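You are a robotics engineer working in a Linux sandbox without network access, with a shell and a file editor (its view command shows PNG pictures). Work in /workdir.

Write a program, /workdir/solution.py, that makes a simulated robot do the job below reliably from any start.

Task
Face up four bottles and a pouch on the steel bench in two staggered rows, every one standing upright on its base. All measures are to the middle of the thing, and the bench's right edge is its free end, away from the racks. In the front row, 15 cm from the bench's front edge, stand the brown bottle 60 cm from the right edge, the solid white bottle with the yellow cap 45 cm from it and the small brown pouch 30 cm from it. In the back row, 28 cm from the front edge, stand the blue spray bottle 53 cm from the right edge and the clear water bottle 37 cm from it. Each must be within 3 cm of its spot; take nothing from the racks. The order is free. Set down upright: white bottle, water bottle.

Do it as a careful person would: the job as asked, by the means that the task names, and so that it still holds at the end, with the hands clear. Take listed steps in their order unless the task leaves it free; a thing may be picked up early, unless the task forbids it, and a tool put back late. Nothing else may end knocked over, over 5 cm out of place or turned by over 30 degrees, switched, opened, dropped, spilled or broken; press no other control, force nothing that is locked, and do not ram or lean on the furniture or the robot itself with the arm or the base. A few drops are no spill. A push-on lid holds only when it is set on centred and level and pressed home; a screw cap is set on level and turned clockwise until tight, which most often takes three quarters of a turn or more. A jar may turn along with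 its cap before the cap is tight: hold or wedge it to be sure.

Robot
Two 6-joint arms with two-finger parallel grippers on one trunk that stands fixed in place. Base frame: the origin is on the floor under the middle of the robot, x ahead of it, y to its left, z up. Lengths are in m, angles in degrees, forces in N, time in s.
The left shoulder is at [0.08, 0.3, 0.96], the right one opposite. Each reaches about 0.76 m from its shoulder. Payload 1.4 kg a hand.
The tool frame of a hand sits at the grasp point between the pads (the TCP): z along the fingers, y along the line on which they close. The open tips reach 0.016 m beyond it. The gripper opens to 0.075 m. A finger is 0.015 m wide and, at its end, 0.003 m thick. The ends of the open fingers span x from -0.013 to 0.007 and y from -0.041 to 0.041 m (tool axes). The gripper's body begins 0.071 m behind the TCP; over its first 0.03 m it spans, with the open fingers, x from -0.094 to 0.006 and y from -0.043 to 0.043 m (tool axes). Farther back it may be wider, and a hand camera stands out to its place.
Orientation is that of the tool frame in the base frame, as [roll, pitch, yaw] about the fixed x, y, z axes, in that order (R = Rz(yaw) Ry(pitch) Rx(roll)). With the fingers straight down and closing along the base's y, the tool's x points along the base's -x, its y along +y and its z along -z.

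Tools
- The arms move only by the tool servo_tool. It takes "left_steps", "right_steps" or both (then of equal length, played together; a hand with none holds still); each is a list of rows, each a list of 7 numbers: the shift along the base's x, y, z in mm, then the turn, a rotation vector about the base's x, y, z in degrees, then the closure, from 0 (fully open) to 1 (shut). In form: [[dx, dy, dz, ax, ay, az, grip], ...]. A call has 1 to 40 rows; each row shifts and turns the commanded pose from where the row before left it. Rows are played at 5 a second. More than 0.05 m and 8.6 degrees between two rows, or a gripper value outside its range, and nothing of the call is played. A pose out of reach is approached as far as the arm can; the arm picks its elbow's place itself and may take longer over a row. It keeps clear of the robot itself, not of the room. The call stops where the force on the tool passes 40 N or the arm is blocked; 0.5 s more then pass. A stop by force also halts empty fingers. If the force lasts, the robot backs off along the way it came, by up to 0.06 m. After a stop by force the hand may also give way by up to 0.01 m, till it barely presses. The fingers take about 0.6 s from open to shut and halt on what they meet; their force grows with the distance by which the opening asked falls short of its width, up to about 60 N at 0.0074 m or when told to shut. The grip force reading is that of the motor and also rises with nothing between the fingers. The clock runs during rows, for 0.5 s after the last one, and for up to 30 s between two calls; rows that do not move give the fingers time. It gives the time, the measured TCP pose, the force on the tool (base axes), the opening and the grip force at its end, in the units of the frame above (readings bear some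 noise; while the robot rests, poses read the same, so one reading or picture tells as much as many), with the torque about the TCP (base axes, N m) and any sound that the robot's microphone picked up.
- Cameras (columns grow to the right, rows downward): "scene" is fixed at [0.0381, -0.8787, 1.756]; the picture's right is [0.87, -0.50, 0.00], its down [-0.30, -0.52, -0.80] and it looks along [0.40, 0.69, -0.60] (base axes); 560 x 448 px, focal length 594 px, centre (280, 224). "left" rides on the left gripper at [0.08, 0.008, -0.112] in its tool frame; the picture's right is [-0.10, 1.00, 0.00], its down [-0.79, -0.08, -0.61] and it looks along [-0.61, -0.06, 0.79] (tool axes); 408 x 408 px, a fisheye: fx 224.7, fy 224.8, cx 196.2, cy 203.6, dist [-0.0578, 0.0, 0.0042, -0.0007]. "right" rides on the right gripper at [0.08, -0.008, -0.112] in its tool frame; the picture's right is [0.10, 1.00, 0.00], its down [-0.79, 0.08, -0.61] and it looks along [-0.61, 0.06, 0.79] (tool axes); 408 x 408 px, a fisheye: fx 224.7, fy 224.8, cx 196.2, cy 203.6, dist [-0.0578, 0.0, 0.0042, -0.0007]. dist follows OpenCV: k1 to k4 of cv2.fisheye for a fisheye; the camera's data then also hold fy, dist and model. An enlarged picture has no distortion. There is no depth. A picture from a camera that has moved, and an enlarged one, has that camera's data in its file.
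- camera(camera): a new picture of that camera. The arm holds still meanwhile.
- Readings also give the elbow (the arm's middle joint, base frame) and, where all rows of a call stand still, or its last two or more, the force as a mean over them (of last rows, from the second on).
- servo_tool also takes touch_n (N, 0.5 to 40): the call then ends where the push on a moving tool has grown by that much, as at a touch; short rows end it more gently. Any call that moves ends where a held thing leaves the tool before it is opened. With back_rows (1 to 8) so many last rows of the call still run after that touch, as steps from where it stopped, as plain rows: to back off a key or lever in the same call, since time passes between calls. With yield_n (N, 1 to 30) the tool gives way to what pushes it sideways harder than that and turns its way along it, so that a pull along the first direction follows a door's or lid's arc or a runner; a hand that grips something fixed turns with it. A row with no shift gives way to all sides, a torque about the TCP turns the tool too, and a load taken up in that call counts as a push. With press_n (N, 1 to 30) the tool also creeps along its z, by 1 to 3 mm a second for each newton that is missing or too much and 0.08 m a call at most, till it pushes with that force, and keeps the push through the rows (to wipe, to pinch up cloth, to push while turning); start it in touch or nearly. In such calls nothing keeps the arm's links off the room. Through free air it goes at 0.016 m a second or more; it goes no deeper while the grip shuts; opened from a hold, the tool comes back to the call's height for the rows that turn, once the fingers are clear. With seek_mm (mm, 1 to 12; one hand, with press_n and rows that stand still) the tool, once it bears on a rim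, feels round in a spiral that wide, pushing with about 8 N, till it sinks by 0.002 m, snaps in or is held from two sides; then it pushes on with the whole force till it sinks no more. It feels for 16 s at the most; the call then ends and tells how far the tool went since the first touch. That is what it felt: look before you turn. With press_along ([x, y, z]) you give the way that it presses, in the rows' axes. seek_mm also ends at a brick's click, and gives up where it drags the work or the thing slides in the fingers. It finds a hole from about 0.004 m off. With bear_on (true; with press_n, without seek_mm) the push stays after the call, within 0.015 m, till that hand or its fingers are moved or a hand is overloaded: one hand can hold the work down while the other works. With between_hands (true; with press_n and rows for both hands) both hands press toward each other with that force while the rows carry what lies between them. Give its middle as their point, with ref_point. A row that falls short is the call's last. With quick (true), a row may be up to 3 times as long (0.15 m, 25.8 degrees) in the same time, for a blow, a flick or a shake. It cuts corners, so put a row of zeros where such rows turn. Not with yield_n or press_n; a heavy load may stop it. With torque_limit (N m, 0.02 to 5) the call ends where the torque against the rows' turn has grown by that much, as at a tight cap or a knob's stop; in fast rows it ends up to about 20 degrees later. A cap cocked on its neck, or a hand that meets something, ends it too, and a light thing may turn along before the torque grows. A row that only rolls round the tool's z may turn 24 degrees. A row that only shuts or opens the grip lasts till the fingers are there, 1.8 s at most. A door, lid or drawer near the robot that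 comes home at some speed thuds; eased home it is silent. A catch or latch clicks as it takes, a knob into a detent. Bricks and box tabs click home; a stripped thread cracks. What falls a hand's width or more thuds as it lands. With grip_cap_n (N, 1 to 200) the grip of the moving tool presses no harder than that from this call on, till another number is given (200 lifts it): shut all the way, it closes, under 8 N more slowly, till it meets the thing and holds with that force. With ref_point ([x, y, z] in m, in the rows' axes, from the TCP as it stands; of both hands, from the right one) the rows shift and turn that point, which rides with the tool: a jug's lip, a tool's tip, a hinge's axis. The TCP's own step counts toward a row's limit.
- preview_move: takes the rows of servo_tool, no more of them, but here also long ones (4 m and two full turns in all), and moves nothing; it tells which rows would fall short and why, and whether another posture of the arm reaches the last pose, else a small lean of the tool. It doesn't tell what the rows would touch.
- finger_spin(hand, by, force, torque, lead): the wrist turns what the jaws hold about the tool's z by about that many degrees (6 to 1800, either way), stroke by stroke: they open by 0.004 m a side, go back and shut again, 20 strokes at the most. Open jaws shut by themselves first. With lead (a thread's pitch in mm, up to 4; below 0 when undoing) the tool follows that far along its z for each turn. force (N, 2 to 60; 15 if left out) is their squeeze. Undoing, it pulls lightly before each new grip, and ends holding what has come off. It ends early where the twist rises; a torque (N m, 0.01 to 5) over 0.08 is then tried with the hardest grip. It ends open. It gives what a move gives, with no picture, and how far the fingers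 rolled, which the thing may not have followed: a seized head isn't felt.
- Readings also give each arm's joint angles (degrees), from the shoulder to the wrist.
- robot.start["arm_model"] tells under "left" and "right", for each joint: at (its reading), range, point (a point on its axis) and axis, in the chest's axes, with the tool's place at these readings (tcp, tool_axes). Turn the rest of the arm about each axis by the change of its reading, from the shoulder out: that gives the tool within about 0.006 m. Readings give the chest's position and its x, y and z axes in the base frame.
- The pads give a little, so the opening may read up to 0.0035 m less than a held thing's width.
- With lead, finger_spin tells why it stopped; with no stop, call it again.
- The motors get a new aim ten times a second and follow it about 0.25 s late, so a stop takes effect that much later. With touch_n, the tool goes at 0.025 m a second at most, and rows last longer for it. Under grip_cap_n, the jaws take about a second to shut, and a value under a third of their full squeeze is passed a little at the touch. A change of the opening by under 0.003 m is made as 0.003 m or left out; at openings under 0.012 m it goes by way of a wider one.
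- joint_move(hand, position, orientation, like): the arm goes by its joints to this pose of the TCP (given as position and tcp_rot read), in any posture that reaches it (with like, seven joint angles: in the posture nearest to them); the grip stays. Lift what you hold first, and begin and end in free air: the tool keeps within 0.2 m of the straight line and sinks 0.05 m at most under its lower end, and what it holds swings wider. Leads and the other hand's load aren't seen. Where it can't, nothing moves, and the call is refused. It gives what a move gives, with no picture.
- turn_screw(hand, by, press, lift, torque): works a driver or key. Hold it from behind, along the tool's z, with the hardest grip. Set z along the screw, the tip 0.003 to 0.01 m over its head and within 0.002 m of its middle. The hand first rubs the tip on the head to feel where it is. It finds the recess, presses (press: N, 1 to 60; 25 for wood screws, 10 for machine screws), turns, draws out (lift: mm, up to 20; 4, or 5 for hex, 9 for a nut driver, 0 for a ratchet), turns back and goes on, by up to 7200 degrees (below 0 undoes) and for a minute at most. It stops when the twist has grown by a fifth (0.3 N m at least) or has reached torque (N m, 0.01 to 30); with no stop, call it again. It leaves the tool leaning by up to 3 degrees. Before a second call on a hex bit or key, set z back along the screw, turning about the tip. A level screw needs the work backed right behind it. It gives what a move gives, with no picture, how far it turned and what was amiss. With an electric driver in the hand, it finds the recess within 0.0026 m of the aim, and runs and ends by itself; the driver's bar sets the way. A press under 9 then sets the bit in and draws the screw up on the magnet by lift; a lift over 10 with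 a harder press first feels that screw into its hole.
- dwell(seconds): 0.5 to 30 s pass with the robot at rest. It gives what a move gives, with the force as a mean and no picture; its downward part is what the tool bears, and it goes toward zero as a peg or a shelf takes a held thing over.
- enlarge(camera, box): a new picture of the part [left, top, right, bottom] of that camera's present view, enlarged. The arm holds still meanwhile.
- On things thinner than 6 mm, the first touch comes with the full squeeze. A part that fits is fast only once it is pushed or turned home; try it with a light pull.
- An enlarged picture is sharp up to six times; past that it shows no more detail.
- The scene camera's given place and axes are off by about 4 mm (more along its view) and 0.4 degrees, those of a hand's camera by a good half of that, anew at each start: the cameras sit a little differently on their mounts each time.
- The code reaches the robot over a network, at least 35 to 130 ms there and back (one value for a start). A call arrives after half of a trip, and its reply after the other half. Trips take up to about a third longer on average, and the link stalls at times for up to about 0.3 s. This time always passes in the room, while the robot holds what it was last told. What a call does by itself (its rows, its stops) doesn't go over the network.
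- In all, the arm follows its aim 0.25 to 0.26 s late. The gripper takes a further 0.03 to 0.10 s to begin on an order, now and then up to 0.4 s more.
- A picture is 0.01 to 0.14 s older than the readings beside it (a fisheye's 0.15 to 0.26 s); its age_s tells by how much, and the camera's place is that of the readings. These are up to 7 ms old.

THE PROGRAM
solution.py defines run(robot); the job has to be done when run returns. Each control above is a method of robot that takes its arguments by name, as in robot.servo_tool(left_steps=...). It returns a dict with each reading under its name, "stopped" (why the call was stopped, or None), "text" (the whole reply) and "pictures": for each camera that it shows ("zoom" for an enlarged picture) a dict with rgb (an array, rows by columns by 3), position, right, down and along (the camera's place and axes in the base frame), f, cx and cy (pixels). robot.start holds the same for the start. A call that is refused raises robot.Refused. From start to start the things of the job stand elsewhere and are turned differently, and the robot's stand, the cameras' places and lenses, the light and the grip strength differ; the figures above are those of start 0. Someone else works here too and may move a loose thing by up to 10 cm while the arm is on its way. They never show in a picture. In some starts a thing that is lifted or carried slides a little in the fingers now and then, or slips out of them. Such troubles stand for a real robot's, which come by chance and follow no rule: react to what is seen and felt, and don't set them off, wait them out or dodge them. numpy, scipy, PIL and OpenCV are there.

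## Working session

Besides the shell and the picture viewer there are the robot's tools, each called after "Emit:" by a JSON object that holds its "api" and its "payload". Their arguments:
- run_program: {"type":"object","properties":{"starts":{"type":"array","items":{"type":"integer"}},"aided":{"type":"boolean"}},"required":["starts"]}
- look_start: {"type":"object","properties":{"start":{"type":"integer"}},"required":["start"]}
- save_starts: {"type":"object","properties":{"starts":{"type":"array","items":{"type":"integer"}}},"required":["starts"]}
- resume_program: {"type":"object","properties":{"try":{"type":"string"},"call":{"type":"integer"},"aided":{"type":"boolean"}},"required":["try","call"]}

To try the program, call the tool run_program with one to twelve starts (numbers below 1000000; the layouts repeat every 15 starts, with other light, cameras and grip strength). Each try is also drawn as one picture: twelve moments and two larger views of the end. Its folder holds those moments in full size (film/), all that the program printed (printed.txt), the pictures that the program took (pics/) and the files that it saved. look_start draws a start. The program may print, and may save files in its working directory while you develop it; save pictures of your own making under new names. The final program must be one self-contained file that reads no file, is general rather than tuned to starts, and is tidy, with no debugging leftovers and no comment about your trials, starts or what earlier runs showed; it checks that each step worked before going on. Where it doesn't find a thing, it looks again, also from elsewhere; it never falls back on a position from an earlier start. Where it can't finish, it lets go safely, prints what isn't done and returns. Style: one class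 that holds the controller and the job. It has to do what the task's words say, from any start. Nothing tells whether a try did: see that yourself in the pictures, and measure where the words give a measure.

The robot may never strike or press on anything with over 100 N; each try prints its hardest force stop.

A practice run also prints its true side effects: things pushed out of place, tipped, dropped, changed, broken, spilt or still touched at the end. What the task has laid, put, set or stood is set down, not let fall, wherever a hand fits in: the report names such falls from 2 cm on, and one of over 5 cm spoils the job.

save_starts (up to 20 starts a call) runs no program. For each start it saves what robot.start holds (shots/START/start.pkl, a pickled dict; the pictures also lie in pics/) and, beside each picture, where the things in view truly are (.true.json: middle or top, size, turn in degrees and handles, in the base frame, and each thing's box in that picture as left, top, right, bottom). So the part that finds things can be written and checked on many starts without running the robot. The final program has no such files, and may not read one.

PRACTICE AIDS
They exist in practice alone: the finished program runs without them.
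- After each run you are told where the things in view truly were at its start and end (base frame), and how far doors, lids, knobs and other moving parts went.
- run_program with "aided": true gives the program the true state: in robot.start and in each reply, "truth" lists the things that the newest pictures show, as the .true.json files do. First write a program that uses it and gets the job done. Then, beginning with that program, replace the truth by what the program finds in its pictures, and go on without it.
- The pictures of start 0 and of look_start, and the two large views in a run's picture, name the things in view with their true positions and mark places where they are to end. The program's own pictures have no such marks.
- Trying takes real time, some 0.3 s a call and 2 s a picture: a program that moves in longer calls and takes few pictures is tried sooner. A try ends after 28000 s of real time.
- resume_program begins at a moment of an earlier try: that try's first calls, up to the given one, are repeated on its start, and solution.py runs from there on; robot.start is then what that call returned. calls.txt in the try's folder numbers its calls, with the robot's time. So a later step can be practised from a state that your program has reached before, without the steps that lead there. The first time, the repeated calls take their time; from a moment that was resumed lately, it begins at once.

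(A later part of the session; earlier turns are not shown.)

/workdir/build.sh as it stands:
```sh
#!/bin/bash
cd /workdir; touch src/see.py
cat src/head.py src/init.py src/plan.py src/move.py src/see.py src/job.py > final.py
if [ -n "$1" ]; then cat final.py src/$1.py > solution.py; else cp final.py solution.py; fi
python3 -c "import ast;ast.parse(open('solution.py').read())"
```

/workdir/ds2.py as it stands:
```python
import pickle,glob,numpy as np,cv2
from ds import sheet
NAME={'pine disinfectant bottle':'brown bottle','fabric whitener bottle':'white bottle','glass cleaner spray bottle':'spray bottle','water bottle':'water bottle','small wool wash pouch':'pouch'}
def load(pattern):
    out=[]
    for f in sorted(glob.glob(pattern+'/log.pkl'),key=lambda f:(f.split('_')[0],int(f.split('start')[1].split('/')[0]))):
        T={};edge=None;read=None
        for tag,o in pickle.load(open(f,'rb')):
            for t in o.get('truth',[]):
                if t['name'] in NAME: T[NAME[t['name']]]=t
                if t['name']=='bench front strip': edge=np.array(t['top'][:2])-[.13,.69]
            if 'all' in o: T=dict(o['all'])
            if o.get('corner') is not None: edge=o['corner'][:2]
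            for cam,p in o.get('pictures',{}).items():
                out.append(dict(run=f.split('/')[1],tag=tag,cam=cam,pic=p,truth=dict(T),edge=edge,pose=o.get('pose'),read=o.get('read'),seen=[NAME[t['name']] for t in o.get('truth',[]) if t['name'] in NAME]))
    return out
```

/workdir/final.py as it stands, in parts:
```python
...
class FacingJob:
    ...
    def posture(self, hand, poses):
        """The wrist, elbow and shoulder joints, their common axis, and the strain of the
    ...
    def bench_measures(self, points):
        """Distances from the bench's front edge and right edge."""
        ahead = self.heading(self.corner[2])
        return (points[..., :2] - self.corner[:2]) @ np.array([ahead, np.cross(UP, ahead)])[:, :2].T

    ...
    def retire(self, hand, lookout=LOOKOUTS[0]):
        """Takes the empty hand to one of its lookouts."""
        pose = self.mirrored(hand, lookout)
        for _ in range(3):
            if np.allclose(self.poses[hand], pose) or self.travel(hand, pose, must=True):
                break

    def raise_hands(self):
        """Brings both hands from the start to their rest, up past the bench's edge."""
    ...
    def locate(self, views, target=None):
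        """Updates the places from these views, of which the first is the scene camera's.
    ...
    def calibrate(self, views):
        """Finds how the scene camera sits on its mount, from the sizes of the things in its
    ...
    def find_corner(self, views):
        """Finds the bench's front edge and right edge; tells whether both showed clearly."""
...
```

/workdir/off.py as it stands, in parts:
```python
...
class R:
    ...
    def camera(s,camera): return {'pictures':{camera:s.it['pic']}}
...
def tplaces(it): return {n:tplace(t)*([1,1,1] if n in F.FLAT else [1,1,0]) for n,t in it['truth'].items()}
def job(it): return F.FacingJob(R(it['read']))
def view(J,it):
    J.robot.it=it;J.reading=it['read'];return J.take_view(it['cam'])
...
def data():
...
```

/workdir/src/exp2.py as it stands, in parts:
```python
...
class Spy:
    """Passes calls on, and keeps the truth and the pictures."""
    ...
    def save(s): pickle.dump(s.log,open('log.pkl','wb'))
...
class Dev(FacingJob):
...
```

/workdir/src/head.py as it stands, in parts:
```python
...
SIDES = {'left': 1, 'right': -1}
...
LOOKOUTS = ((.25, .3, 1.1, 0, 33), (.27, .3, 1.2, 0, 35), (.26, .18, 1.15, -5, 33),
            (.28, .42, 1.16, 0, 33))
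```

Emit:
{"api": "run_program", "payload": {"starts": [30,31,32,33,34,35,36,37,38,39,40,41], "aided": true}}

```text
start 30: the program ran to its end; ended at 4 s after 4 calls; force stops 0; side effects: none; picture: runs/017_start30/film.png
truly, at the start (base frame, m): pine disinfectant bottle middle [0.705, 0.12, 0.992], turned -90.0 degrees; bench front strip top [0.49, 0.315, 0.9], turned -90.0 degrees; fabric whitener bottle middle [0.705, -0.02, 0.998], turned -90.0 degrees; glass cleaner spray bottle middle [0.665, 0.28, 1.02], turned 0.0 degrees; stock bench top [0.879, 0.315, 0.9], turned -90.0 degrees; water bottle middle [0.699, -0.179, 1.006], turned -86.0 degrees; small wool wash pouch middle [0.52, -0.191, 1.007], turned 0.0 degrees; spray trigger middle [0.632, 0.28, 1.1], turned to -0.0 degrees (shut 0.0, open 20.0); left cupboard door middle [0.397, 0.261, 0.499], turned to 0.0 degrees (shut 0.0, open 100.0); right cupboard door middle [0.397, -0.131, 0.499], turned to 0.0 degrees (shut 0.0, open 100.0)
truly, at the end (base frame, m): pine disinfectant bottle middle [0.705, 0.12, 0.992], turned -90.0 degrees; bench front strip top [0.49, 0.315, 0.9], turned -90.0 degrees; fabric whitener bottle middle [0.705, -0.02, 0.998], turned -90.0 degrees; glass cleaner spray bottle middle [0.665, 0.28, 1.02], turned 0.0 degrees; stock bench top [0.879, 0.315, 0.9], turned -90.0 degrees; water bottle middle [0.699, -0.179, 1.006], turned -86.0 degrees; small wool wash pouch middle [0.52, -0.191, 1.007], turned 0.0 degrees; spray trigger middle [0.632, 0.28, 1.1], turned to -0.0 degrees (shut 0.0, open 20.0)
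truly, parts that move: spray trigger turns from 0 (shut) to 20 (open) degrees: -0 at the start, -0 to -0 on the way, -0 at the end; left cupboard door turns from 0 (shut) to 100 (open) degrees: 0 at the start, 0 to 0 on the way, 0 at the end; right cupboard door turns from 0 (shut) to 100 (open) degrees: 0 at the start, 0 to 0 on the way, 0 at the end

start 31: the program ran to its end; ended at 4 s after 4 calls; force stops 0; side effects: none; picture: runs/017_start31/film.png
truly, at the start (base frame, m): pine disinfectant bottle middle [0.639, -0.03, 0.992], turned -90.0 degrees; bench front strip top [0.44, 0.165, 0.9], turned -90.0 degrees; fabric whitener bottle middle [0.639, -0.17, 0.998], turned -90.0 degrees; glass cleaner spray bottle middle [0.608, 0.126, 1.02], turned 0.0 degrees; stock bench top [0.828, 0.165, 0.9], turned -90.0 degrees; water bottle middle [0.637, -0.324, 1.006], turned 162.0 degrees; small wool wash pouch middle [0.499, -0.333, 1.007], turned 0.0 degrees; spray trigger middle [0.575, 0.126, 1.1], turned to -0.0 degrees (shut 0.0, open 20.0); microfibre cloth middle [0.442, 0.663, 0.903], its own corners [[0.331, 0.778, 0.903], [0.326, 0.56, 0.904], [0.546, 0.553, 0.903], [0.551, 0.771, 0.904]], 100% lying open; lid middle [0.637, -0.324, 1.11], turned 162.0 degrees; top bench drawer middle [0.49, 0.557, 0.744], slid to 0.0 (shut 0.0, open 0.4)
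truly, at the end (base frame, m): pine disinfectant bottle middle [0.639, -0.03, 0.992], turned -90.0 degrees; bench front strip top [0.44, 0.165, 0.9], turned -90.0 degrees; fabric whitener bottle middle [0.639, -0.17, 0.998], turned -90.0 degrees; glass cleaner spray bottle middle [0.608, 0.126, 1.02], turned 0.0 degrees; stock bench top [0.828, 0.165, 0.9], turned -90.0 degrees; water bottle middle [0.637, -0.324, 1.006], turned 162.0 degrees; small wool wash pouch middle [0.499, -0.333, 1.007], turned 0.0 degrees; spray trigger middle [0.575, 0.126, 1.1], turned to -0.0 degrees (shut 0.0, open 20.0); lid middle [0.637, -0.324, 1.11], turned 162.0 degrees; yellow cap middle [0.639, -0.17, 1.089], turned -90.0 degrees
truly, parts that move: spray trigger turns from 0 (shut) to 20 (open) degrees: -0 at the start, -0 to -0 on the way, -0 at the end; top bench drawer slides from 0 (shut) to 400 (open) mm: 0 at the start, 0 to 0 on the way, 0 at the end

start 32: the program ran to its end; ended at 4 s after 4 calls; force stops 0; side effects: none; picture: runs/017_start32/film.png
truly, at the start (base frame, m): pine disinfectant bottle middle [0.705, 0.137, 0.992], turned -90.0 degrees; bench front strip top [0.49, 0.315, 0.9], turned -90.0 degrees; fabric whitener bottle middle [0.705, -0.003, 0.998], turned -90.0 degrees; glass cleaner spray bottle middle [0.663, 0.263, 1.02], turned 0.0 degrees; stock bench top [0.879, 0.315, 0.9], turned -90.0 degrees; water bottle middle [0.68, -0.178, 1.006], turned -75.0 degrees; small wool wash pouch middle [0.506, -0.17, 1.007], turned 0.0 degrees; spray trigger middle [0.63, 0.263, 1.1], turned to -0.0 degrees (shut 0.0, open 20.0); left cupboard door middle [0.397, 0.261, 0.499], turned to 0.0 degrees (shut 0.0, open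 100.0); right cupboard door middle [0.397, -0.131, 0.499], turned to 0.0 degrees (shut 0.0, open 100.0)
truly, at the end (base frame, m): pine disinfectant bottle middle [0.705, 0.137, 0.992], turned -90.0 degrees; bench front strip top [0.49, 0.315, 0.9], turned -90.0 degrees; fabric whitener bottle middle [0.705, -0.003, 0.998], turned -90.0 degrees; glass cleaner spray bottle middle [0.663, 0.263, 1.02], turned 0.0 degrees; stock bench top [0.879, 0.315, 0.9], turned -90.0 degrees; water bottle middle [0.68, -0.178, 1.006], turned -75.0 degrees; small wool wash pouch middle [0.506, -0.17, 1.007], turned 0.0 degrees; spray trigger middle [0.63, 0.263, 1.1], turned to -0.0 degrees (shut 0.0, open 20.0)
truly, parts that move: spray trigger turns from 0 (shut) to 20 (open) degrees: -0 at the start, -0 to -0 on the way, -0 at the end; left cupboard door turns from 0 (shut) to 100 (open) degrees: 0 at the start, 0 to 0 on the way, 0 at the end; right cupboard door turns from 0 (shut) to 100 (open) degrees: 0 at the start, 0 to 0 on the way, 0 at the end

start 33: the program ran to its end; ended at 4 s after 4 calls; force stops 0; side effects: none; picture: runs/017_start33/film.png
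truly, at the start (base frame, m): pine disinfectant bottle middle [0.686, 0.02, 0.992], turned -90.0 degrees; bench front strip top [0.49, 0.215, 0.9], turned -90.0 degrees; fabric whitener bottle middle [0.686, -0.12, 0.998], turned -90.0 degrees; glass cleaner spray bottle middle [0.663, 0.192, 1.02], turned 0.0 degrees; stock bench top [0.879, 0.215, 0.9], turned -90.0 degrees; water bottle middle [0.682, -0.278, 1.006], turned -65.0 degrees; small wool wash pouch middle [0.525, -0.272, 1.007], turned 0.0 degrees; right cupboard door middle [0.397, -0.231, 0.499], turned to 0.0 degrees (shut 0.0, open 100.0); spray trigger middle [0.63, 0.192, 1.1], turned to -0.0 degrees (shut 0.0, open 20.0); top bench drawer middle [0.54, 0.607, 0.744], slid to 0.0 (shut 0.0, open 0.4); left cupboard door middle [0.397, 0.161, 0.499], turned to 0.0 degrees (shut 0.0, open 100.0); lid middle [0.682, -0.278, 1.11], turned -65.0 degrees
truly, at the end (base frame, m): pine disinfectant bottle middle [0.686, 0.02, 0.992], turned -90.0 degrees; bench front strip top [0.49, 0.215, 0.9], turned -90.0 degrees; fabric whitener bottle middle [0.686, -0.12, 0.998], turned -90.0 degrees; glass cleaner spray bottle middle [0.663, 0.192, 1.02], turned 0.0 degrees; stock bench top [0.879, 0.215, 0.9], turned -90.0 degrees; water bottle middle [0.682, -0.278, 1.006], turned -65.0 degrees; small wool wash pouch middle [0.525, -0.272, 1.007], turned 0.0 degrees; spray trigger middle [0.63, 0.192, 1.1], turned to -0.0 degrees (shut 0.0, open 20.0); lid middle [0.682, -0.278, 1.11], turned -65.0 degrees
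truly, parts that move: right cupboard door turns from 0 (shut) to 100 (open) degrees: 0 at the start, 0 to 0 on the way, 0 at the end; spray trigger turns from 0 (shut) to 20 (open) degrees: -0 at the start, -0 to -0 on the way, -0 at the end; top bench drawer slides from 0 (shut) to 400 (open) mm: 0 at the start, 0 to 0 on the way, 0 at the end; left cupboard door turns from 0 (shut) to 100 (open) degrees: 0 at the start, 0 to 0 on the way, 0 at the end

start 34: the program ran to its end; ended at 4 s after 4 calls; force stops 0; side effects: none; picture: runs/017_start34/film.png
truly, at the start (base frame, m): pine disinfectant bottle middle [0.705, 0.02, 0.992], turned -90.0 degrees; bench front strip top [0.49, 0.215, 0.9], turned -90.0 degrees; fabric whitener bottle middle [0.705, -0.12, 0.998], turned -90.0 degrees; glass cleaner spray bottle middle [0.678, 0.19, 1.02], turned 0.0 degrees; stock bench top [0.879, 0.215, 0.9], turned -90.0 degrees; water bottle middle [0.68, -0.293, 1.006], turned -96.0 degrees; small wool wash pouch middle [0.551, -0.282, 1.007], turned 0.0 degrees; right cupboard door middle [0.397, -0.231, 0.499], turned to 0.0 degrees (shut 0.0, open 100.0); spray trigger middle [0.645, 0.19, 1.1], turned to -0.0 degrees (shut 0.0, open 20.0); top bench drawer middle [0.54, 0.607, 0.744], slid to 0.0 (shut 0.0, open 0.4); left cupboard door middle [0.397, 0.161, 0.499], turned to 0.0 degrees (shut 0.0, open 100.0); lid middle [0.68, -0.293, 1.11], turned -96.0 degrees
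truly, at the end (base frame, m): pine disinfectant bottle middle [0.705, 0.02, 0.992], turned -90.0 degrees; bench front strip top [0.49, 0.215, 0.9], turned -90.0 degrees; fabric whitener bottle middle [0.705, -0.12, 0.998], turned -90.0 degrees; glass cleaner spray bottle middle [0.678, 0.19, 1.02], turned 0.0 degrees; stock bench top [0.879, 0.215, 0.9], turned -90.0 degrees; water bottle middle [0.68, -0.293, 1.006], turned -96.0 degrees; small wool wash pouch middle [0.551, -0.282, 1.007], turned 0.0 degrees; spray trigger middle [0.645, 0.19, 1.1], turned to -0.0 degrees (shut 0.0, open 20.0); lid middle [0.68, -0.293, 1.11], turned -96.0 degrees
truly, parts that move: right cupboard door turns from 0 (shut) to 100 (open) degrees: 0 at the start, 0 to 0 on the way, 0 at the end; spray trigger turns from 0 (shut) to 20 (open) degrees: -0 at the start, -0 to -0 on the way, -0 at the end; top bench drawer slides from 0 (shut) to 400 (open) mm: 0 at the start, 0 to 0 on the way, 0 at the end; left cupboard door turns from 0 (shut) to 100 (open) degrees: 0 at the start, 0 to 0 on the way, 0 at the end

start 35: the program ran to its end; ended at 4 s after 4 calls; force stops 0; side effects: none; picture: runs/017_start35/film.png
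truly, at the start (base frame, m): pine disinfectant bottle middle [0.655, 0.032, 0.992], turned -90.0 degrees; bench front strip top [0.44, 0.215, 0.9], turned -90.0 degrees; fabric whitener bottle middle [0.655, -0.108, 0.998], turned -90.0 degrees; glass cleaner spray bottle middle [0.626, 0.165, 1.02], turned 0.0 degrees; stock bench top [0.828, 0.215, 0.9], turned -90.0 degrees; water bottle middle [0.645, -0.28, 1.006], turned 55.0 degrees; small wool wash pouch middle [0.497, -0.264, 1.007], turned 0.0 degrees; spray trigger middle [0.593, 0.165, 1.1], turned to -0.0 degrees (shut 0.0, open 20.0); cream cap middle [0.655, 0.032, 1.079], turned -90.0 degrees
truly, at the end (base frame, m): pine disinfectant bottle middle [0.655, 0.032, 0.992], turned -90.0 degrees; bench front strip top [0.44, 0.215, 0.9], turned -90.0 degrees; fabric whitener bottle middle [0.655, -0.108, 0.998], turned -90.0 degrees; glass cleaner spray bottle middle [0.626, 0.165, 1.02], turned 0.0 degrees; stock bench top [0.828, 0.215, 0.9], turned -90.0 degrees; water bottle middle [0.645, -0.28, 1.006], turned 55.0 degrees; small wool wash pouch middle [0.497, -0.264, 1.007], turned 0.0 degrees; spray trigger middle [0.593, 0.165, 1.1], turned to -0.0 degrees (shut 0.0, open 20.0); lid middle [0.645, -0.28, 1.11], turned 55.0 degrees
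truly, parts that move: spray trigger turns from 0 (shut) to 20 (open) degrees: -0 at the start, -0 to -0 on the way, -0 at the end

start 36: the program ran to its end; ended at 4 s after 4 calls; force stops 0; side effects: none; picture: runs/017_start36/film.png
truly, at the start (base frame, m): pine disinfectant bottle middle [0.668, 0.07, 0.992], turned -90.0 degrees; bench front strip top [0.44, 0.265, 0.9], turned -90.0 degrees; fabric whitener bottle middle [0.668, -0.07, 0.998], turned -90.0 degrees; glass cleaner spray bottle middle [0.617, 0.241, 1.02], turned 0.0 degrees; water bottle middle [0.634, -0.22, 1.006], turned 85.0 degrees; small wool wash pouch middle [0.489, -0.219, 1.007], turned 0.0 degrees; spray trigger middle [0.584, 0.241, 1.1], turned to -0.0 degrees (shut 0.0, open 20.0); cream cap middle [0.668, 0.07, 1.079], turned -90.0 degrees
truly, at the end (base frame, m): pine disinfectant bottle middle [0.668, 0.07, 0.992], turned -90.0 degrees; bench front strip top [0.44, 0.265, 0.9], turned -90.0 degrees; fabric whitener bottle middle [0.668, -0.07, 0.998], turned -90.0 degrees; glass cleaner spray bottle middle [0.617, 0.241, 1.02], turned 0.0 degrees; stock bench top [0.828, 0.265, 0.9], turned -90.0 degrees; water bottle middle [0.634, -0.22, 1.006], turned 85.0 degrees; small wool wash pouch middle [0.489, -0.219, 1.007], turned 0.0 degrees; spray trigger middle [0.584, 0.241, 1.1], turned to -0.0 degrees (shut 0.0, open 20.0); lid middle [0.634, -0.22, 1.11], turned 85.0 degrees
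truly, parts that move: spray trigger turns from 0 (shut) to 20 (open) degrees: -0 at the start, -0 to -0 on the way, -0 at the end

start 37: the program ran to its end; ended at 4 s after 4 calls; force stops 0; side effects: none; picture: runs/017_start37/film.png
truly, at the start (base frame, m): pine disinfectant bottle middle [0.655, 0.052, 0.992], turned -90.0 degrees; bench front strip top [0.44, 0.265, 0.9], turned -90.0 degrees; fabric whitener bottle middle [0.655, -0.088, 0.998], turned -90.0 degrees; glass cleaner spray bottle middle [0.605, 0.252, 1.02], turned 0.0 degrees; stock bench top [0.828, 0.265, 0.9], turned -90.0 degrees; water bottle middle [0.634, -0.227, 1.006], turned 34.0 degrees; small wool wash pouch middle [0.456, -0.245, 1.007], turned 0.0 degrees; spray trigger middle [0.572, 0.252, 1.1], turned to -0.0 degrees (shut 0.0, open 20.0); cream cap middle [0.655, 0.052, 1.079], turned -90.0 degrees
truly, at the end (base frame, m): pine disinfectant bottle middle [0.655, 0.052, 0.992], turned -90.0 degrees; bench front strip top [0.44, 0.265, 0.9], turned -90.0 degrees; fabric whitener bottle middle [0.655, -0.088, 0.998], turned -90.0 degrees; glass cleaner spray bottle middle [0.605, 0.252, 1.02], turned 0.0 degrees; stock bench top [0.828, 0.265, 0.9], turned -90.0 degrees; water bottle middle [0.634, -0.227, 1.006], turned 34.0 degrees; small wool wash pouch middle [0.456, -0.245, 1.007], turned 0.0 degrees; spray trigger middle [0.572, 0.252, 1.1], turned to -0.0 degrees (shut 0.0, open 20.0); lid middle [0.634, -0.227, 1.11], turned 34.0 degrees
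truly, parts that move: spray trigger turns from 0 (shut) to 20 (open) degrees: -0 at the start, -0 to -0 on the way, -0 at the end

start 38: the program ran to its end; ended at 4 s after 4 calls; force stops 0; side effects: none; picture: runs/017_start38/film.png
truly, at the start (base frame, m): pine disinfectant bottle middle [0.655, 0.089, 0.992], turned -90.0 degrees; bench front strip top [0.44, 0.265, 0.9], turned -90.0 degrees; fabric whitener bottle middle [0.655, -0.051, 0.998], turned -90.0 degrees; glass cleaner spray bottle middle [0.615, 0.225, 1.02], turned 0.0 degrees; water bottle middle [0.625, -0.221, 1.006], turned 67.0 degrees; small wool wash pouch middle [0.469, -0.224, 1.007], turned 0.0 degrees; spray trigger middle [0.582, 0.225, 1.1], turned to -0.0 degrees (shut 0.0, open 20.0); cream cap middle [0.655, 0.089, 1.079], turned -90.0 degrees
truly, at the end (base frame, m): pine disinfectant bottle middle [0.655, 0.089, 0.992], turned -90.0 degrees; bench front strip top [0.44, 0.265, 0.9], turned -90.0 degrees; fabric whitener bottle middle [0.655, -0.051, 0.998], turned -90.0 degrees; glass cleaner spray bottle middle [0.615, 0.225, 1.02], turned 0.0 degrees; stock bench top [0.828, 0.265, 0.9], turned -90.0 degrees; water bottle middle [0.625, -0.221, 1.006], turned 67.0 degrees; small wool wash pouch middle [0.469, -0.224, 1.007], turned 0.0 degrees; spray trigger middle [0.582, 0.225, 1.1], turned to -0.0 degrees (shut 0.0, open 20.0); lid middle [0.625, -0.221, 1.11], turned 67.0 degrees
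truly, parts that move: spray trigger turns from 0 (shut) to 20 (open) degrees: -0 at the start, -0 to -0 on the way, -0 at the end

start 39: the program ran to its end; ended at 4 s after 4 calls; force stops 0; side effects: none; picture: runs/017_start39/film.png
truly, at the start (base frame, m): pine disinfectant bottle middle [0.705, -0.046, 0.992], turned -90.0 degrees; bench front strip top [0.49, 0.165, 0.9], turned -90.0 degrees; fabric whitener bottle middle [0.705, -0.186, 0.998], turned -90.0 degrees; glass cleaner spray bottle middle [0.664, 0.134, 1.02], turned 0.0 degrees; stock bench top [0.879, 0.165, 0.9], turned -90.0 degrees; water bottle middle [0.665, -0.349, 1.006], turned 107.0 degrees; small wool wash pouch middle [0.508, -0.35, 1.007], turned 0.0 degrees; top bench drawer middle [0.54, 0.557, 0.744], slid to 0.0 (shut 0.0, open 0.4); right cupboard door middle [0.397, -0.281, 0.499], turned to 0.0 degrees (shut 0.0, open 100.0); microfibre cloth middle [0.492, 0.663, 0.903], its own corners [[0.381, 0.778, 0.903], [0.376, 0.56, 0.904], [0.596, 0.553, 0.903], [0.601, 0.771, 0.904]], 100% lying open; spray trigger middle [0.631, 0.134, 1.1], turned to -0.0 degrees (shut 0.0, open 20.0); lid middle [0.665, -0.349, 1.11], turned 107.0 degrees; left cupboard door middle [0.397, 0.111, 0.499], turned to 0.0 degrees (shut 0.0, open 100.0)
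truly, at the end (base frame, m): pine disinfectant bottle middle [0.705, -0.046, 0.992], turned -90.0 degrees; bench front strip top [0.49, 0.165, 0.9], turned -90.0 degrees; fabric whitener bottle middle [0.705, -0.186, 0.998], turned -90.0 degrees; glass cleaner spray bottle middle [0.664, 0.134, 1.02], turned 0.0 degrees; stock bench top [0.879, 0.165, 0.9], turned -90.0 degrees; water bottle middle [0.665, -0.349, 1.006], turned 107.0 degrees; small wool wash pouch middle [0.508, -0.35, 1.007], turned 0.0 degrees; spray trigger middle [0.631, 0.134, 1.1], turned to -0.0 degrees (shut 0.0, open 20.0); lid middle [0.665, -0.349, 1.11], turned 107.0 degrees
truly, parts that move: top bench drawer slides from 0 (shut) to 400 (open) mm: 0 at the start, 0 to 0 on the way, 0 at the end; right cupboard door turns from 0 (shut) to 100 (open) degrees: 0 at the start, 0 to 0 on the way, 0 at the end; spray trigger turns from 0 (shut) to 20 (open) degrees: -0 at the start, -0 to -0 on the way, -0 at the end; left cupboard door turns from 0 (shut) to 100 (open) degrees: 0 at the start, 0 to 0 on the way, 0 at the end

start 40: the program ran to its end; ended at 4 s after 4 calls; force stops 0; side effects: none; picture: runs/017_start40/film.png
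truly, at the start (base frame, m): pine disinfectant bottle middle [0.705, 0.039, 0.992], turned -90.0 degrees; bench front strip top [0.49, 0.215, 0.9], turned -90.0 degrees; fabric whitener bottle middle [0.705, -0.101, 0.998], turned -90.0 degrees; glass cleaner spray bottle middle [0.67, 0.169, 1.02], turned 0.0 degrees; stock bench top [0.879, 0.215, 0.9], turned -90.0 degrees; water bottle middle [0.668, -0.284, 1.006], turned -1.0 degrees; small wool wash pouch middle [0.52, -0.277, 1.007], turned 0.0 degrees; right cupboard door middle [0.397, -0.231, 0.499], turned to 0.0 degrees (shut 0.0, open 100.0); top bench drawer middle [0.54, 0.607, 0.744], slid to 0.0 (shut 0.0, open 0.4); spray trigger middle [0.637, 0.169, 1.1], turned to -0.0 degrees (shut 0.0, open 20.0); left cupboard door middle [0.397, 0.161, 0.499], turned to 0.0 degrees (shut 0.0, open 100.0); lid middle [0.668, -0.284, 1.11], turned -1.0 degrees
truly, at the end (base frame, m): pine disinfectant bottle middle [0.705, 0.039, 0.992], turned -90.0 degrees; bench front strip top [0.49, 0.215, 0.9], turned -90.0 degrees; fabric whitener bottle middle [0.705, -0.101, 0.998], turned -90.0 degrees; glass cleaner spray bottle middle [0.67, 0.169, 1.02], turned 0.0 degrees; stock bench top [0.879, 0.215, 0.9], turned -90.0 degrees; water bottle middle [0.668, -0.284, 1.006], turned -1.0 degrees; small wool wash pouch middle [0.52, -0.277, 1.007], turned 0.0 degrees; spray trigger middle [0.637, 0.169, 1.1], turned to -0.0 degrees (shut 0.0, open 20.0); lid middle [0.668, -0.284, 1.11], turned -1.0 degrees
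truly, parts that move: right cupboard door turns from 0 (shut) to 100 (open) degrees: 0 at the start, 0 to 0 on the way, 0 at the end; top bench drawer slides from 0 (shut) to 400 (open) mm: 0 at the start, 0 to 0 on the way, 0 at the end; spray trigger turns from 0 (shut) to 20 (open) degrees: -0 at the start, -0 to -0 on the way, -0 at the end; left cupboard door turns from 0 (shut) to 100 (open) degrees: 0 at the start, 0 to 0 on the way, 0 at the end

start 41: the program ran to its end; ended at 4 s after 4 calls; force stops 0; side effects: none; picture: runs/017_start41/film.png
truly, at the start (base frame, m): pine disinfectant bottle middle [0.687, 0.02, 0.992], turned -90.0 degrees; bench front strip top [0.49, 0.215, 0.9], turned -90.0 degrees; fabric whitener bottle middle [0.687, -0.12, 0.998], turned -90.0 degrees; glass cleaner spray bottle middle [0.655, 0.199, 1.02], turned 0.0 degrees; water bottle middle [0.68, -0.267, 1.006], turned 57.0 degrees; small wool wash pouch middle [0.553, -0.272, 1.007], turned 0.0 degrees; spray trigger middle [0.622, 0.199, 1.1], turned to -0.0 degrees (shut 0.0, open 20.0); right cupboard door middle [0.397, -0.231, 0.499], turned to 0.0 degrees (shut 0.0, open 100.0); top bench drawer middle [0.54, 0.607, 0.744], slid to 0.0 (shut 0.0, open 0.4); left cupboard door middle [0.397, 0.161, 0.499], turned to 0.0 degrees (shut 0.0, open 100.0); lid middle [0.68, -0.267, 1.11], turned 57.0 degrees
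truly, at the end (base frame, m): pine disinfectant bottle middle [0.687, 0.02, 0.992], turned -90.0 degrees; bench front strip top [0.49, 0.215, 0.9], turned -90.0 degrees; fabric whitener bottle middle [0.687, -0.12, 0.998], turned -90.0 degrees; glass cleaner spray bottle middle [0.655, 0.199, 1.02], turned 0.0 degrees; stock bench top [0.879, 0.215, 0.9], turned -90.0 degrees; water bottle middle [0.68, -0.267, 1.006], turned 57.0 degrees; small wool wash pouch middle [0.553, -0.272, 1.007], turned 0.0 degrees; spray trigger middle [0.622, 0.199, 1.1], turned to -0.0 degrees (shut 0.0, open 20.0); lid middle [0.68, -0.267, 1.11], turned 57.0 degrees
truly, parts that move: spray trigger turns from 0 (shut) to 20 (open) degrees: -0 at the start, -0 to -0 on the way, -0 at the end; right cupboard door turns from 0 (shut) to 100 (open) degrees: 0 at the start, 0 to 0 on the way, 0 at the end; top bench drawer slides from 0 (shut) to 400 (open) mm: 0 at the start, 0 to 0 on the way, 0 at the end; left cupboard door turns from 0 (shut) to 100 (open) degrees: 0 at the start, 0 to 0 on the way, 0 at the end
```

```bash
cd /workdir && export OMP_NUM_THREADS=1 OPENBLAS_NUM_THREADS=1 && cat > mkfirst.py <<'E'
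from off import *
out={}
I=data()
for pat in [None,'runs/014_start*','runs/017_start*']:
    if pat: I=load(pat)
    for k in range(len(I)-2):
        if [i['cam'] for i in I[k:k+3]]==['scene','left','right'] and I[k]['tag'] in('park','survey') and I[k+1]['tag']==I[k]['tag']:
            s=int(I[k]['run'].split('start')[1])
            if s not in out: out[s]=I[k:k+3]
pickle.dump(out,open('first.pkl','wb'));print(sorted(out))
E
python3 mkfirst.py
cat > t12.py <<'E'
from off import *
import sys
from multiprocessing import Pool
G=pickle.load(open('first.pkl','rb'))
for a in sys.argv[2:]: k,v=a.split('=');setattr(F,k,eval(v))
def one(k):
    g=G[k];edge=g[2]['edge']-[.003,.006];J=job(g[0]);t=time.time();V=[view(J,it) for it in g];P=tplaces(g[2])
    def rel(): return 1000*np.array([J.bench_measures(J.places.get(n,np.full(3,np.nan)))-(P[n][:2]-edge) for n in F.THINGS])
    def ab(): return 1000*np.mean([J.places[n][:2]-P[n][:2] for n in J.places],0)
    J.locate(V);J.find_corner(V);r0=rel();a0=ab()
    J.calibrate(V);J.locate(V);J.find_corner(V);r1=rel();a1=ab()
    f=lambda r:' '.join('%3.0f,%3.0f'%tuple(x) for x in r)
    print('%2d'%k,f([a0]),'|',f(r0),'=>',f([a1]),'|',f(r1),(J.errors['scene']*[1,1,1,1e3,1e3,1e3]).round(1),np.round(J.edge_worth,2),np.round(min(J.worth.values()),1),flush=True)
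    return r0,r1,np.tile(a0,(5,1)),np.tile(a1,(5,1))
if __name__=='__main__':
    cv2.setNumThreads(1);ks=eval(sys.argv[1]) or sorted(G)
    with Pool(2) as p: O=np.array(p.map(one,ks,1))
    for i in range(4): print('mean',np.nanmean(O[:,i],0).T.round(1).tolist(),'sd',np.nanstd(O[:,i],0).T.round(1).tolist(),'max',np.nanmax(abs(O[:,i])).round(1))
E
time python3 t12.py 0
```

```text
[0, 1, 2, 3, 4, 6, 7, 8, 9, 10, 11, 12, 13, 20, 22, 28, 30, 31, 32, 33, 34, 35, 36, 37, 38, 39, 40, 41]
 1 -14,-10 |  -4,  0  -2,  1  -6, -2  -5, -0  -0,  2 =>  -8, -6 |  -3,  2  -1,  2  -5, -2  -4,  1   1,  2 [ 0.1 -0.  -0.2  2.4  1.3  0.1] [0.8  0.57 0.4  0.33] 1.0
 0   3,  3 |   4,  3   3,  2  -6,  1   5,  4  -0,  0 =>   3,  5 |   5,  4   3,  2  -5, -0   5,  6   1, -0 [ 0.1  0.1  0.  -0.4 -1.9  1.4] [1.8  1.22 1.89 0.44] 1.4
 2  -3, 11 |   6,  2   3,  0  -4, -2   8,  6   1, -3 =>   1,  2 |   4,  1   2, -0  -4, -2   5,  3   0, -3 [-0.3 -0.3 -0.2  2.1 -1.9 -1.2] [1.56 1.14 1.32 0.82] 1.3
 3  -0,  5 |   1, -1  -1, -1  -7,  1   4,  0  -3, -2 =>   2, -0 |   0, -1  -1, -1  -5, -1   2, -1  -2, -3 [-0.  -0.  -0.2  1.2 -2.1 -0.4] [2.09 1.63 0.98 0.33] 1.3
 6   4,  2 |  -1, -5  -2, -3  -7,  4   2, -6  -3, -3 =>   5, -4 |  -1, -1  -1, -0  -5,  7   0, -1  -1, -1 [-0.  -0.   0.   1.  -2.6  2.9] [1.17 0.77 0.66 0.25] 1.4
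 4  -2, 10 |   2,  8   3,  7  -2,  5   3, 10  -1,  3 =>   2, -2 |   4,  6   4,  4  -3,  2   7, 10   1,  0 [-0.1 -0.  -0.3  1.7 -0.7  0.2] [1.9  1.16 1.86 0.62] 1.2
 7   0, -3 |  -2,  3  -3,  1 -10, -0   0,  4  -4,  1 =>   1, -0 |  -1,  5  -1,  4  -7,  2   1,  8  -1,  4 [ 0.  -0.2  0.1  0.8  1.9 -1.4] [1.03 0.75 0.53 0.28] 0.9
 8  -9, -1 |  -1, -1  -2, -3  -7, -2   1,  2  -2, -5 =>  -3, -3 |  -0,  5   0,  4  -4,  4   0,  8   1,  2 [ 0.1 -0.3  0.1  2.1 -1.8 -3.5] [0.9  0.61 0.6  0.39] 1.2
 9   8, -4 |   6,  0   4, -1  -3, -2   9,  2   2, -1 =>   8, -4 |   6, -1   4, -1  -3, -2   9,  2   2, -2 [ 0.   0.  -0.   0.4  1.   0.5] [1.53 1.03 0.45 0.29] 1.2
10  -4,  1 |  -0, -7  -1, -5  -8,  2   2, -7  -3, -4 =>   1, -2 |   1, -3   1, -2  -7,  6   3, -3   1, -2 [-0.1 -0.1  0.1  1.1 -0.5  0.9] [2.01 1.37 0.59 0.25] 1.1
11   1,  3 |   3,  1   2,  0  -6, -0   4,  3   2, -1 =>   2,  1 |   4,  1   3,  1  -5, -0   4,  3   3, -2 [ 0.   0.1 -0.1  0.5 -1.4  0.8] [1.76 1.4  1.32 0.4 ] 1.1
12   0, -3 |   3, -6   3, -5  -6,  4   5, -5   3, -6 =>   4, -8 |   5, -3   4, -3  -7,  8   7, -2   3, -5 [-0.  -0.1 -0.   1.8 -2.2  0. ] [1.64 1.   0.72 0.19] 1.1
13 -12, -4 |  -0,  6  -1,  4  -5,  3  -0, 10  -2,  1 =>  -4, -2 |   1,  4  -0,  3  -4,  1   2,  7  -2, -0 [ 0.  -0.3 -0.2  2.6  2.1 -1.8] [1.73 1.13 0.46 0.28] 1.1
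20  -6,  7 |  -3, -1  -4, -1  -6, -0  -3, -2  -4, -2 =>  -2,  4 |  -2, -0  -2, -0  -7, -2  -2,  1  -3, -2 [ 0.   0.1 -0.3  1.1 -2.6  2.3] [1.18 0.96 1.37 0.44] 1.4
22   1, 15 |   1,  4  -1,  1 -10, -7   2, 10  -2, -0 =>   4,  7 |  -2,  4  -3,  3 -10,  2   0,  8  -3,  3 [-0.3 -0.  -0.2  1.1 -1.4  0.7] [1.15 0.74 0.53 0.29] 1.0
28  -7, -2 |   0,  2  -1,  2  -5,  3   2,  1  -2,  1 =>  -0,  1 |   3,  2   1,  1  -5,  3   6,  2  -0,  1 [-0.  -0.2 -0.1  1.7 -2.7  3. ] [1.45 1.07 0.52 0.31] 1.3
30   4,  6 |   1, -4   0, -2  -6,  2   4, -3  -1, -1 =>   5,  0 |   3, -3   2, -2  -6,  5   5, -2   2, -2 [-0.  -0.1 -0.2 -1.4 -1.2  2.8] [1.67 1.03 0.63 0.32] 1.4
31   4, -0 |   1, -3   1, -2  -7,  4   3, -3   1, -2 =>   6, -5 |   3, -1   3, -0  -4,  3   4,  0   4, -1 [-0.1 -0.  -0.1  0.1 -0.4  2. ] [1.05 0.68 0.54 0.13] 1.2
32  -5,  1 |   5,  7   3,  5  -4,  3   5, 10   3,  3 =>  -2,  3 |   6,  8   4,  5  -4,  4   6, 10   3,  3 [ 0.1 -0.  -0.1  2.   0.6 -0.9] [2.16 1.66 1.58 0.39] 1.5
33  -1, 13 |   4,  4   3,  2  -5,  2   5,  7   1,  1 =>   1, -1 |   2,  1   1,  0  -5,  1   3,  3  -1,  0 [-0.3 -0.  -0.2  0.9 -1.3 -0.9] [2.47 1.57 1.62 0.34] 1.3
34   4, -0 |   3,  1   1,  0  -6,  1   4,  3  -3, -1 =>   5,  1 |   1,  3   0,  1  -6, -0   1,  4  -1, -0 [ 0.1  0.2 -0.1  0.1 -1.9  2.4] [2.22 1.65 1.14 0.34] 1.3
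35   5,  7 |  -4, -3  -4, -1  -4,  9  -4, -5  -3, -1 =>   9, -1 |   1,  1   3,  2   5,  9  -1, -1   7,  1 [-0.2 -0.2 -0.   0.   0.   1.4] [0.6  0.53 0.63 0.26] 1.2
36  -5, -7 |  -3, -2  -3, -2  -8, -3  -3, -3  -4, -2 =>  -1, -2 |   0,  1  -1, -0  -7, -1   1,  1  -3, -1 [ 0.2  0.1 -0.1  0.4 -0.7  2.8] [1.45 1.25 1.57 0.38] 1.4
37  -9, -0 |  -4, -2  -5, -0 -10, -4  -5, -3  -5,  0 =>  -0,  4 |  -1,  2  -3,  1 -10, -2  -2,  3  -4,  1 [ 0.  -0.2 -0.2  0.2 -2.   4.7] [1.57 1.26 0.47 0.33] 1.2
38  -6,  2 |  -5, -8  -6, -6 -10,  3  -4,-10  -6, -3 =>   0, -2 |  -5, -7  -3, -5  -7,  5  -4,-10  -2, -3 [ 0.1 -0.   0.1  2.2  0.1  6.1] [0.62 0.43 0.6  0.23] 1.4
39   1, -7 |   5,  0   5, -0  -1, -1   7,  2   3, -0 =>   4, -3 |   7,  1   5,  1  -0, -1   9,  3   4, -0 [ 0.  -0.3  0.1  0.2  0.6  1.4] [1.58 1.15 0.45 0.27] 1.3
40  -3,  1 |   3, -9   2, -8  -4, -3   6, -8   0, -6 =>   1, -3 |   5, -6   5, -5  -2, -0   8, -5   4, -5 [ 0.  -0.2 -0.1  0.6 -0.4  0.9] [1.45 0.97 0.51 0.29] 1.3
41   1,  6 |   4, -8   2, -6  -4,  1  10,-10  -2, -2 =>   3, -1 |   6, -4   4, -2  -2,  6  10, -4   2, -1 [-0.2  0.1  0.   0.9 -0.1  3.5] [1.12 0.7  0.52 0.28] 1.0
mean [[1.0, 0.1, -6.0, 2.5, -1.3], [-0.6, -0.7, 0.8, 0.3, -1.2]] sd [[3.3, 2.9, 2.3, 4.1, 2.5], [4.4, 3.4, 3.2, 6.0, 2.4]] max 10.4
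mean [[1.9, 1.2, -4.8, 3.0, 0.6], [0.7, 0.4, 2.0, 1.9, -0.6]] sd [[2.9, 2.5, 2.8, 3.9, 2.7], [3.4, 2.6, 3.2, 4.6, 2.2]] max 10.4
mean [[-1.8, -1.8, -1.8, -1.8, -1.8], [1.8, 1.8, 1.8, 1.8, 1.8]] sd [[5.4, 5.4, 5.4, 5.4, 5.4], [6.0, 6.0, 6.0, 6.0, 6.0]] max 15.5
mean [[1.7, 1.7, 1.7, 1.7, 1.7], [-0.7, -0.7, -0.7, -0.7, -0.7]] sd [[3.5, 3.5, 3.5, 3.5, 3.5], [3.3, 3.3, 3.3, 3.3, 3.3]] max 8.7
real	2m49.021s
user	4m18.522s
sys	0m14.037s
```

```bash
cd /workdir && export OMP_NUM_THREADS=1 OPENBLAS_NUM_THREADS=1 && cat > t13.py <<'E'
from off import *
G=pickle.load(open('first.pkl','rb'))
rows=[]
for ks in ([1,9],[37,39],[35,38]):
    r=[]
    for k in ks:
        s=G[k][0]['pic']['rgb'];h=cv2.resize(G[k][2]['pic']['rgb'][::-1,::-1],(448,448))
        r+= [s,h]
    rows.append(np.hstack(r))
cv2.imwrite('v.png',np.vstack(rows)[...,::-1])
E
python3 t13.py
```

```text
(no output)
```

View /workdir/v.png

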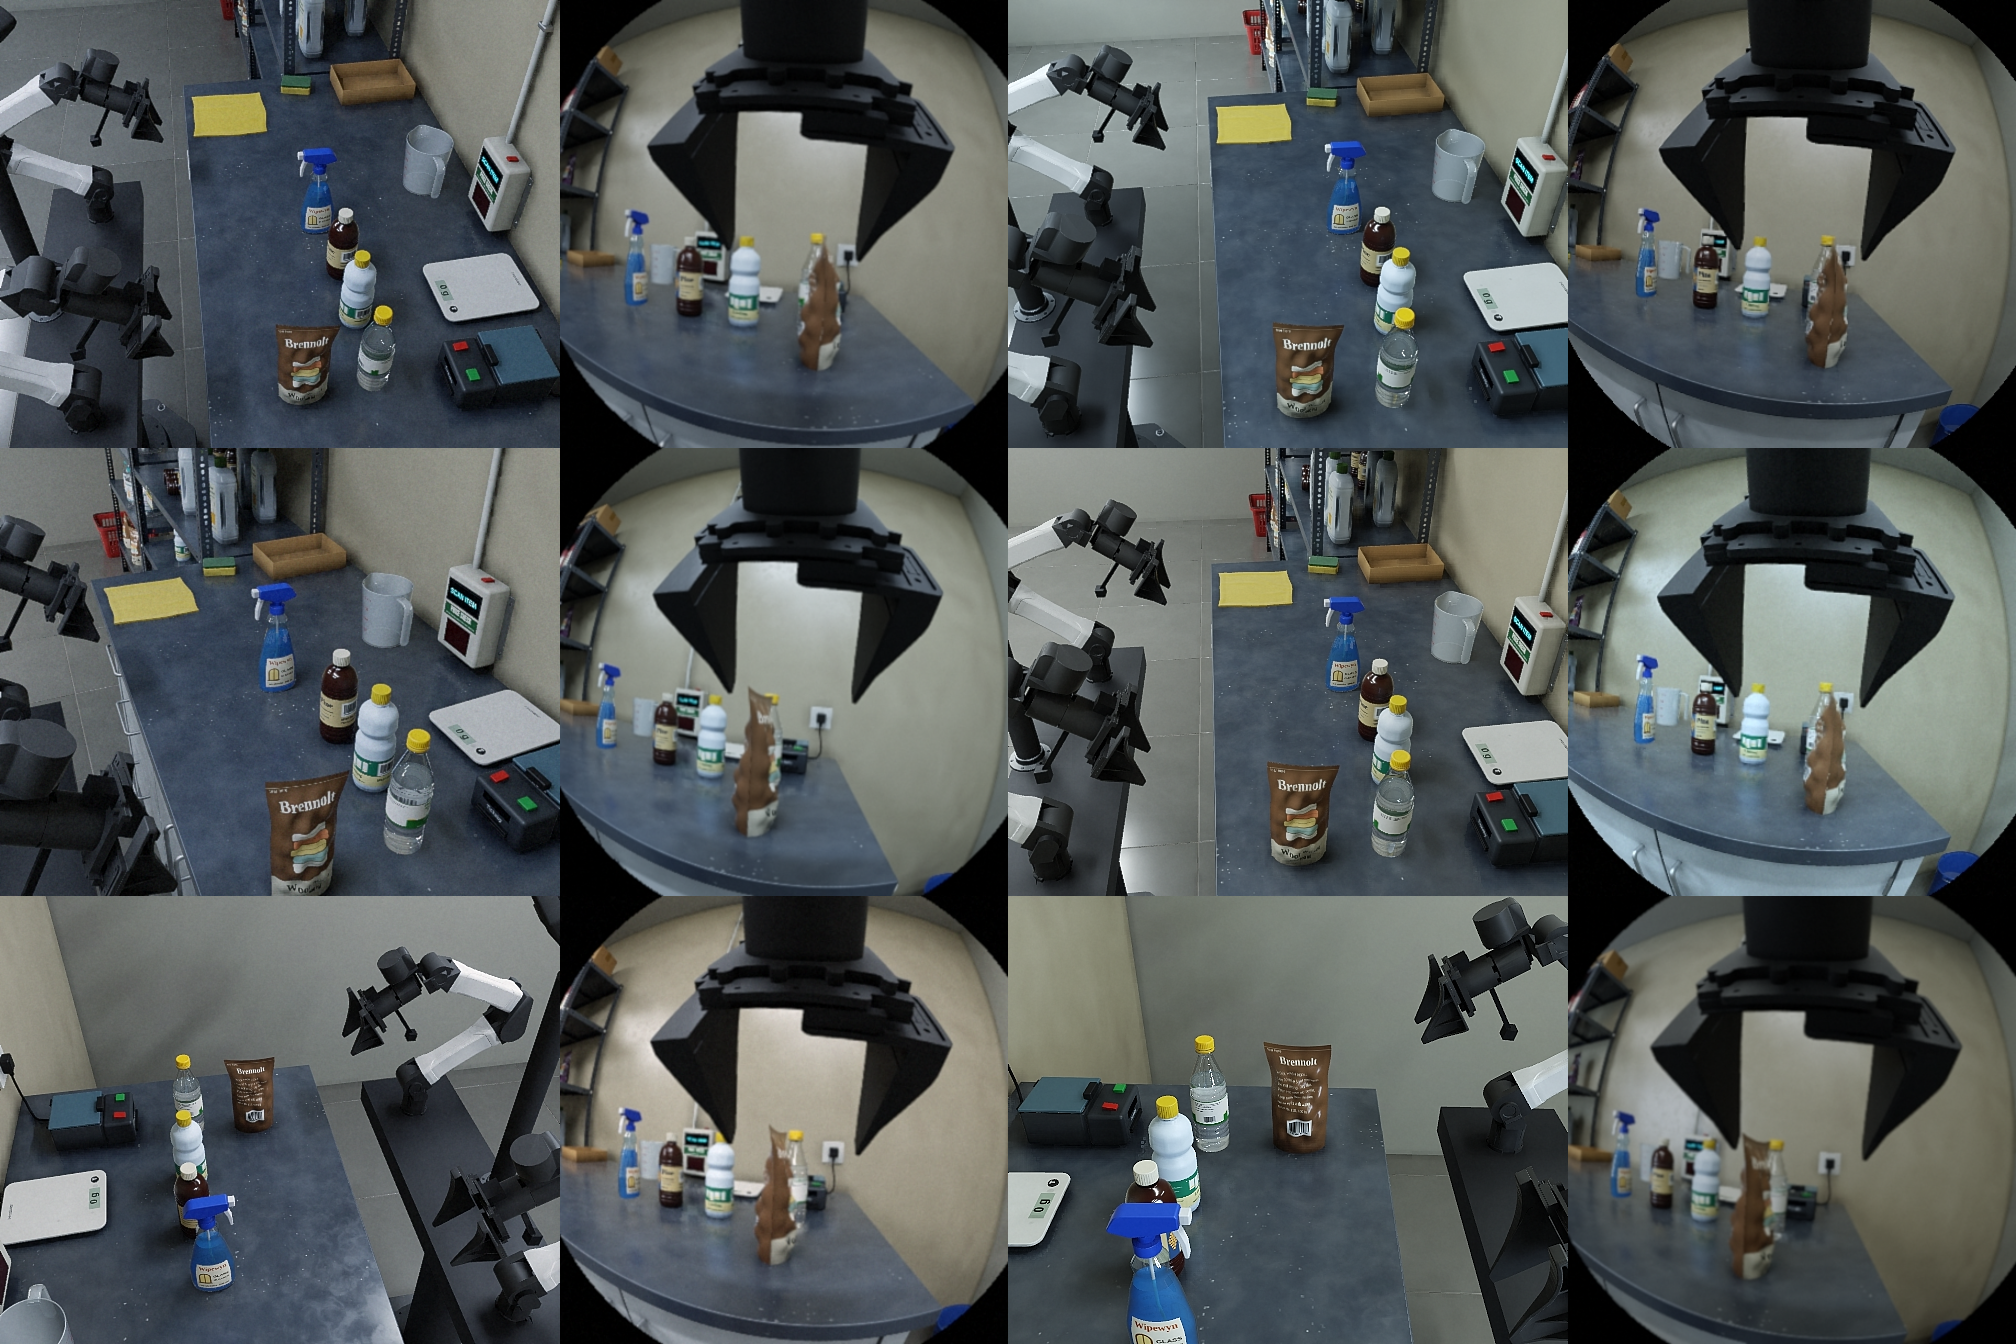

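```bash
cd /workdir && cat src/dev.py > src/exp2.py; cat >> src/exp2.py <<'E'
def run(robot):
    spy=Spy(robot);job=Dev(spy)
    job.raise_hands()
    for k,l in enumerate([LOOKOUTS[0],(.28,.46,1.2,-10,36),(.26,.5,1.13,-20,33)]):
        for h in SIDES: job.retire(h,l)
        spy.tag='look%d'%k
        for c in ('scene','left','right'): spy.camera(camera=c)
    spy.save()
E
./build.sh exp2; python3 - <<'E'
import sys;sys.path.insert(0,'/workdir')
from off import *
G=pickle.load(open('/workdir/first.pkl','rb'));J=job(G[1][0])
for l in [F.LOOKOUTS[0],(.28,.46,1.2,-10,36),(.26,.5,1.13,-20,33),*F.LOOKOUTS[1:]]: print(J.posture('left',np.array(l,float))[2])
E
```

```text
0.09618431255204395
100.0
100.0
0.1264590874336947
0.003009755599451992
0.011725919323977579
```

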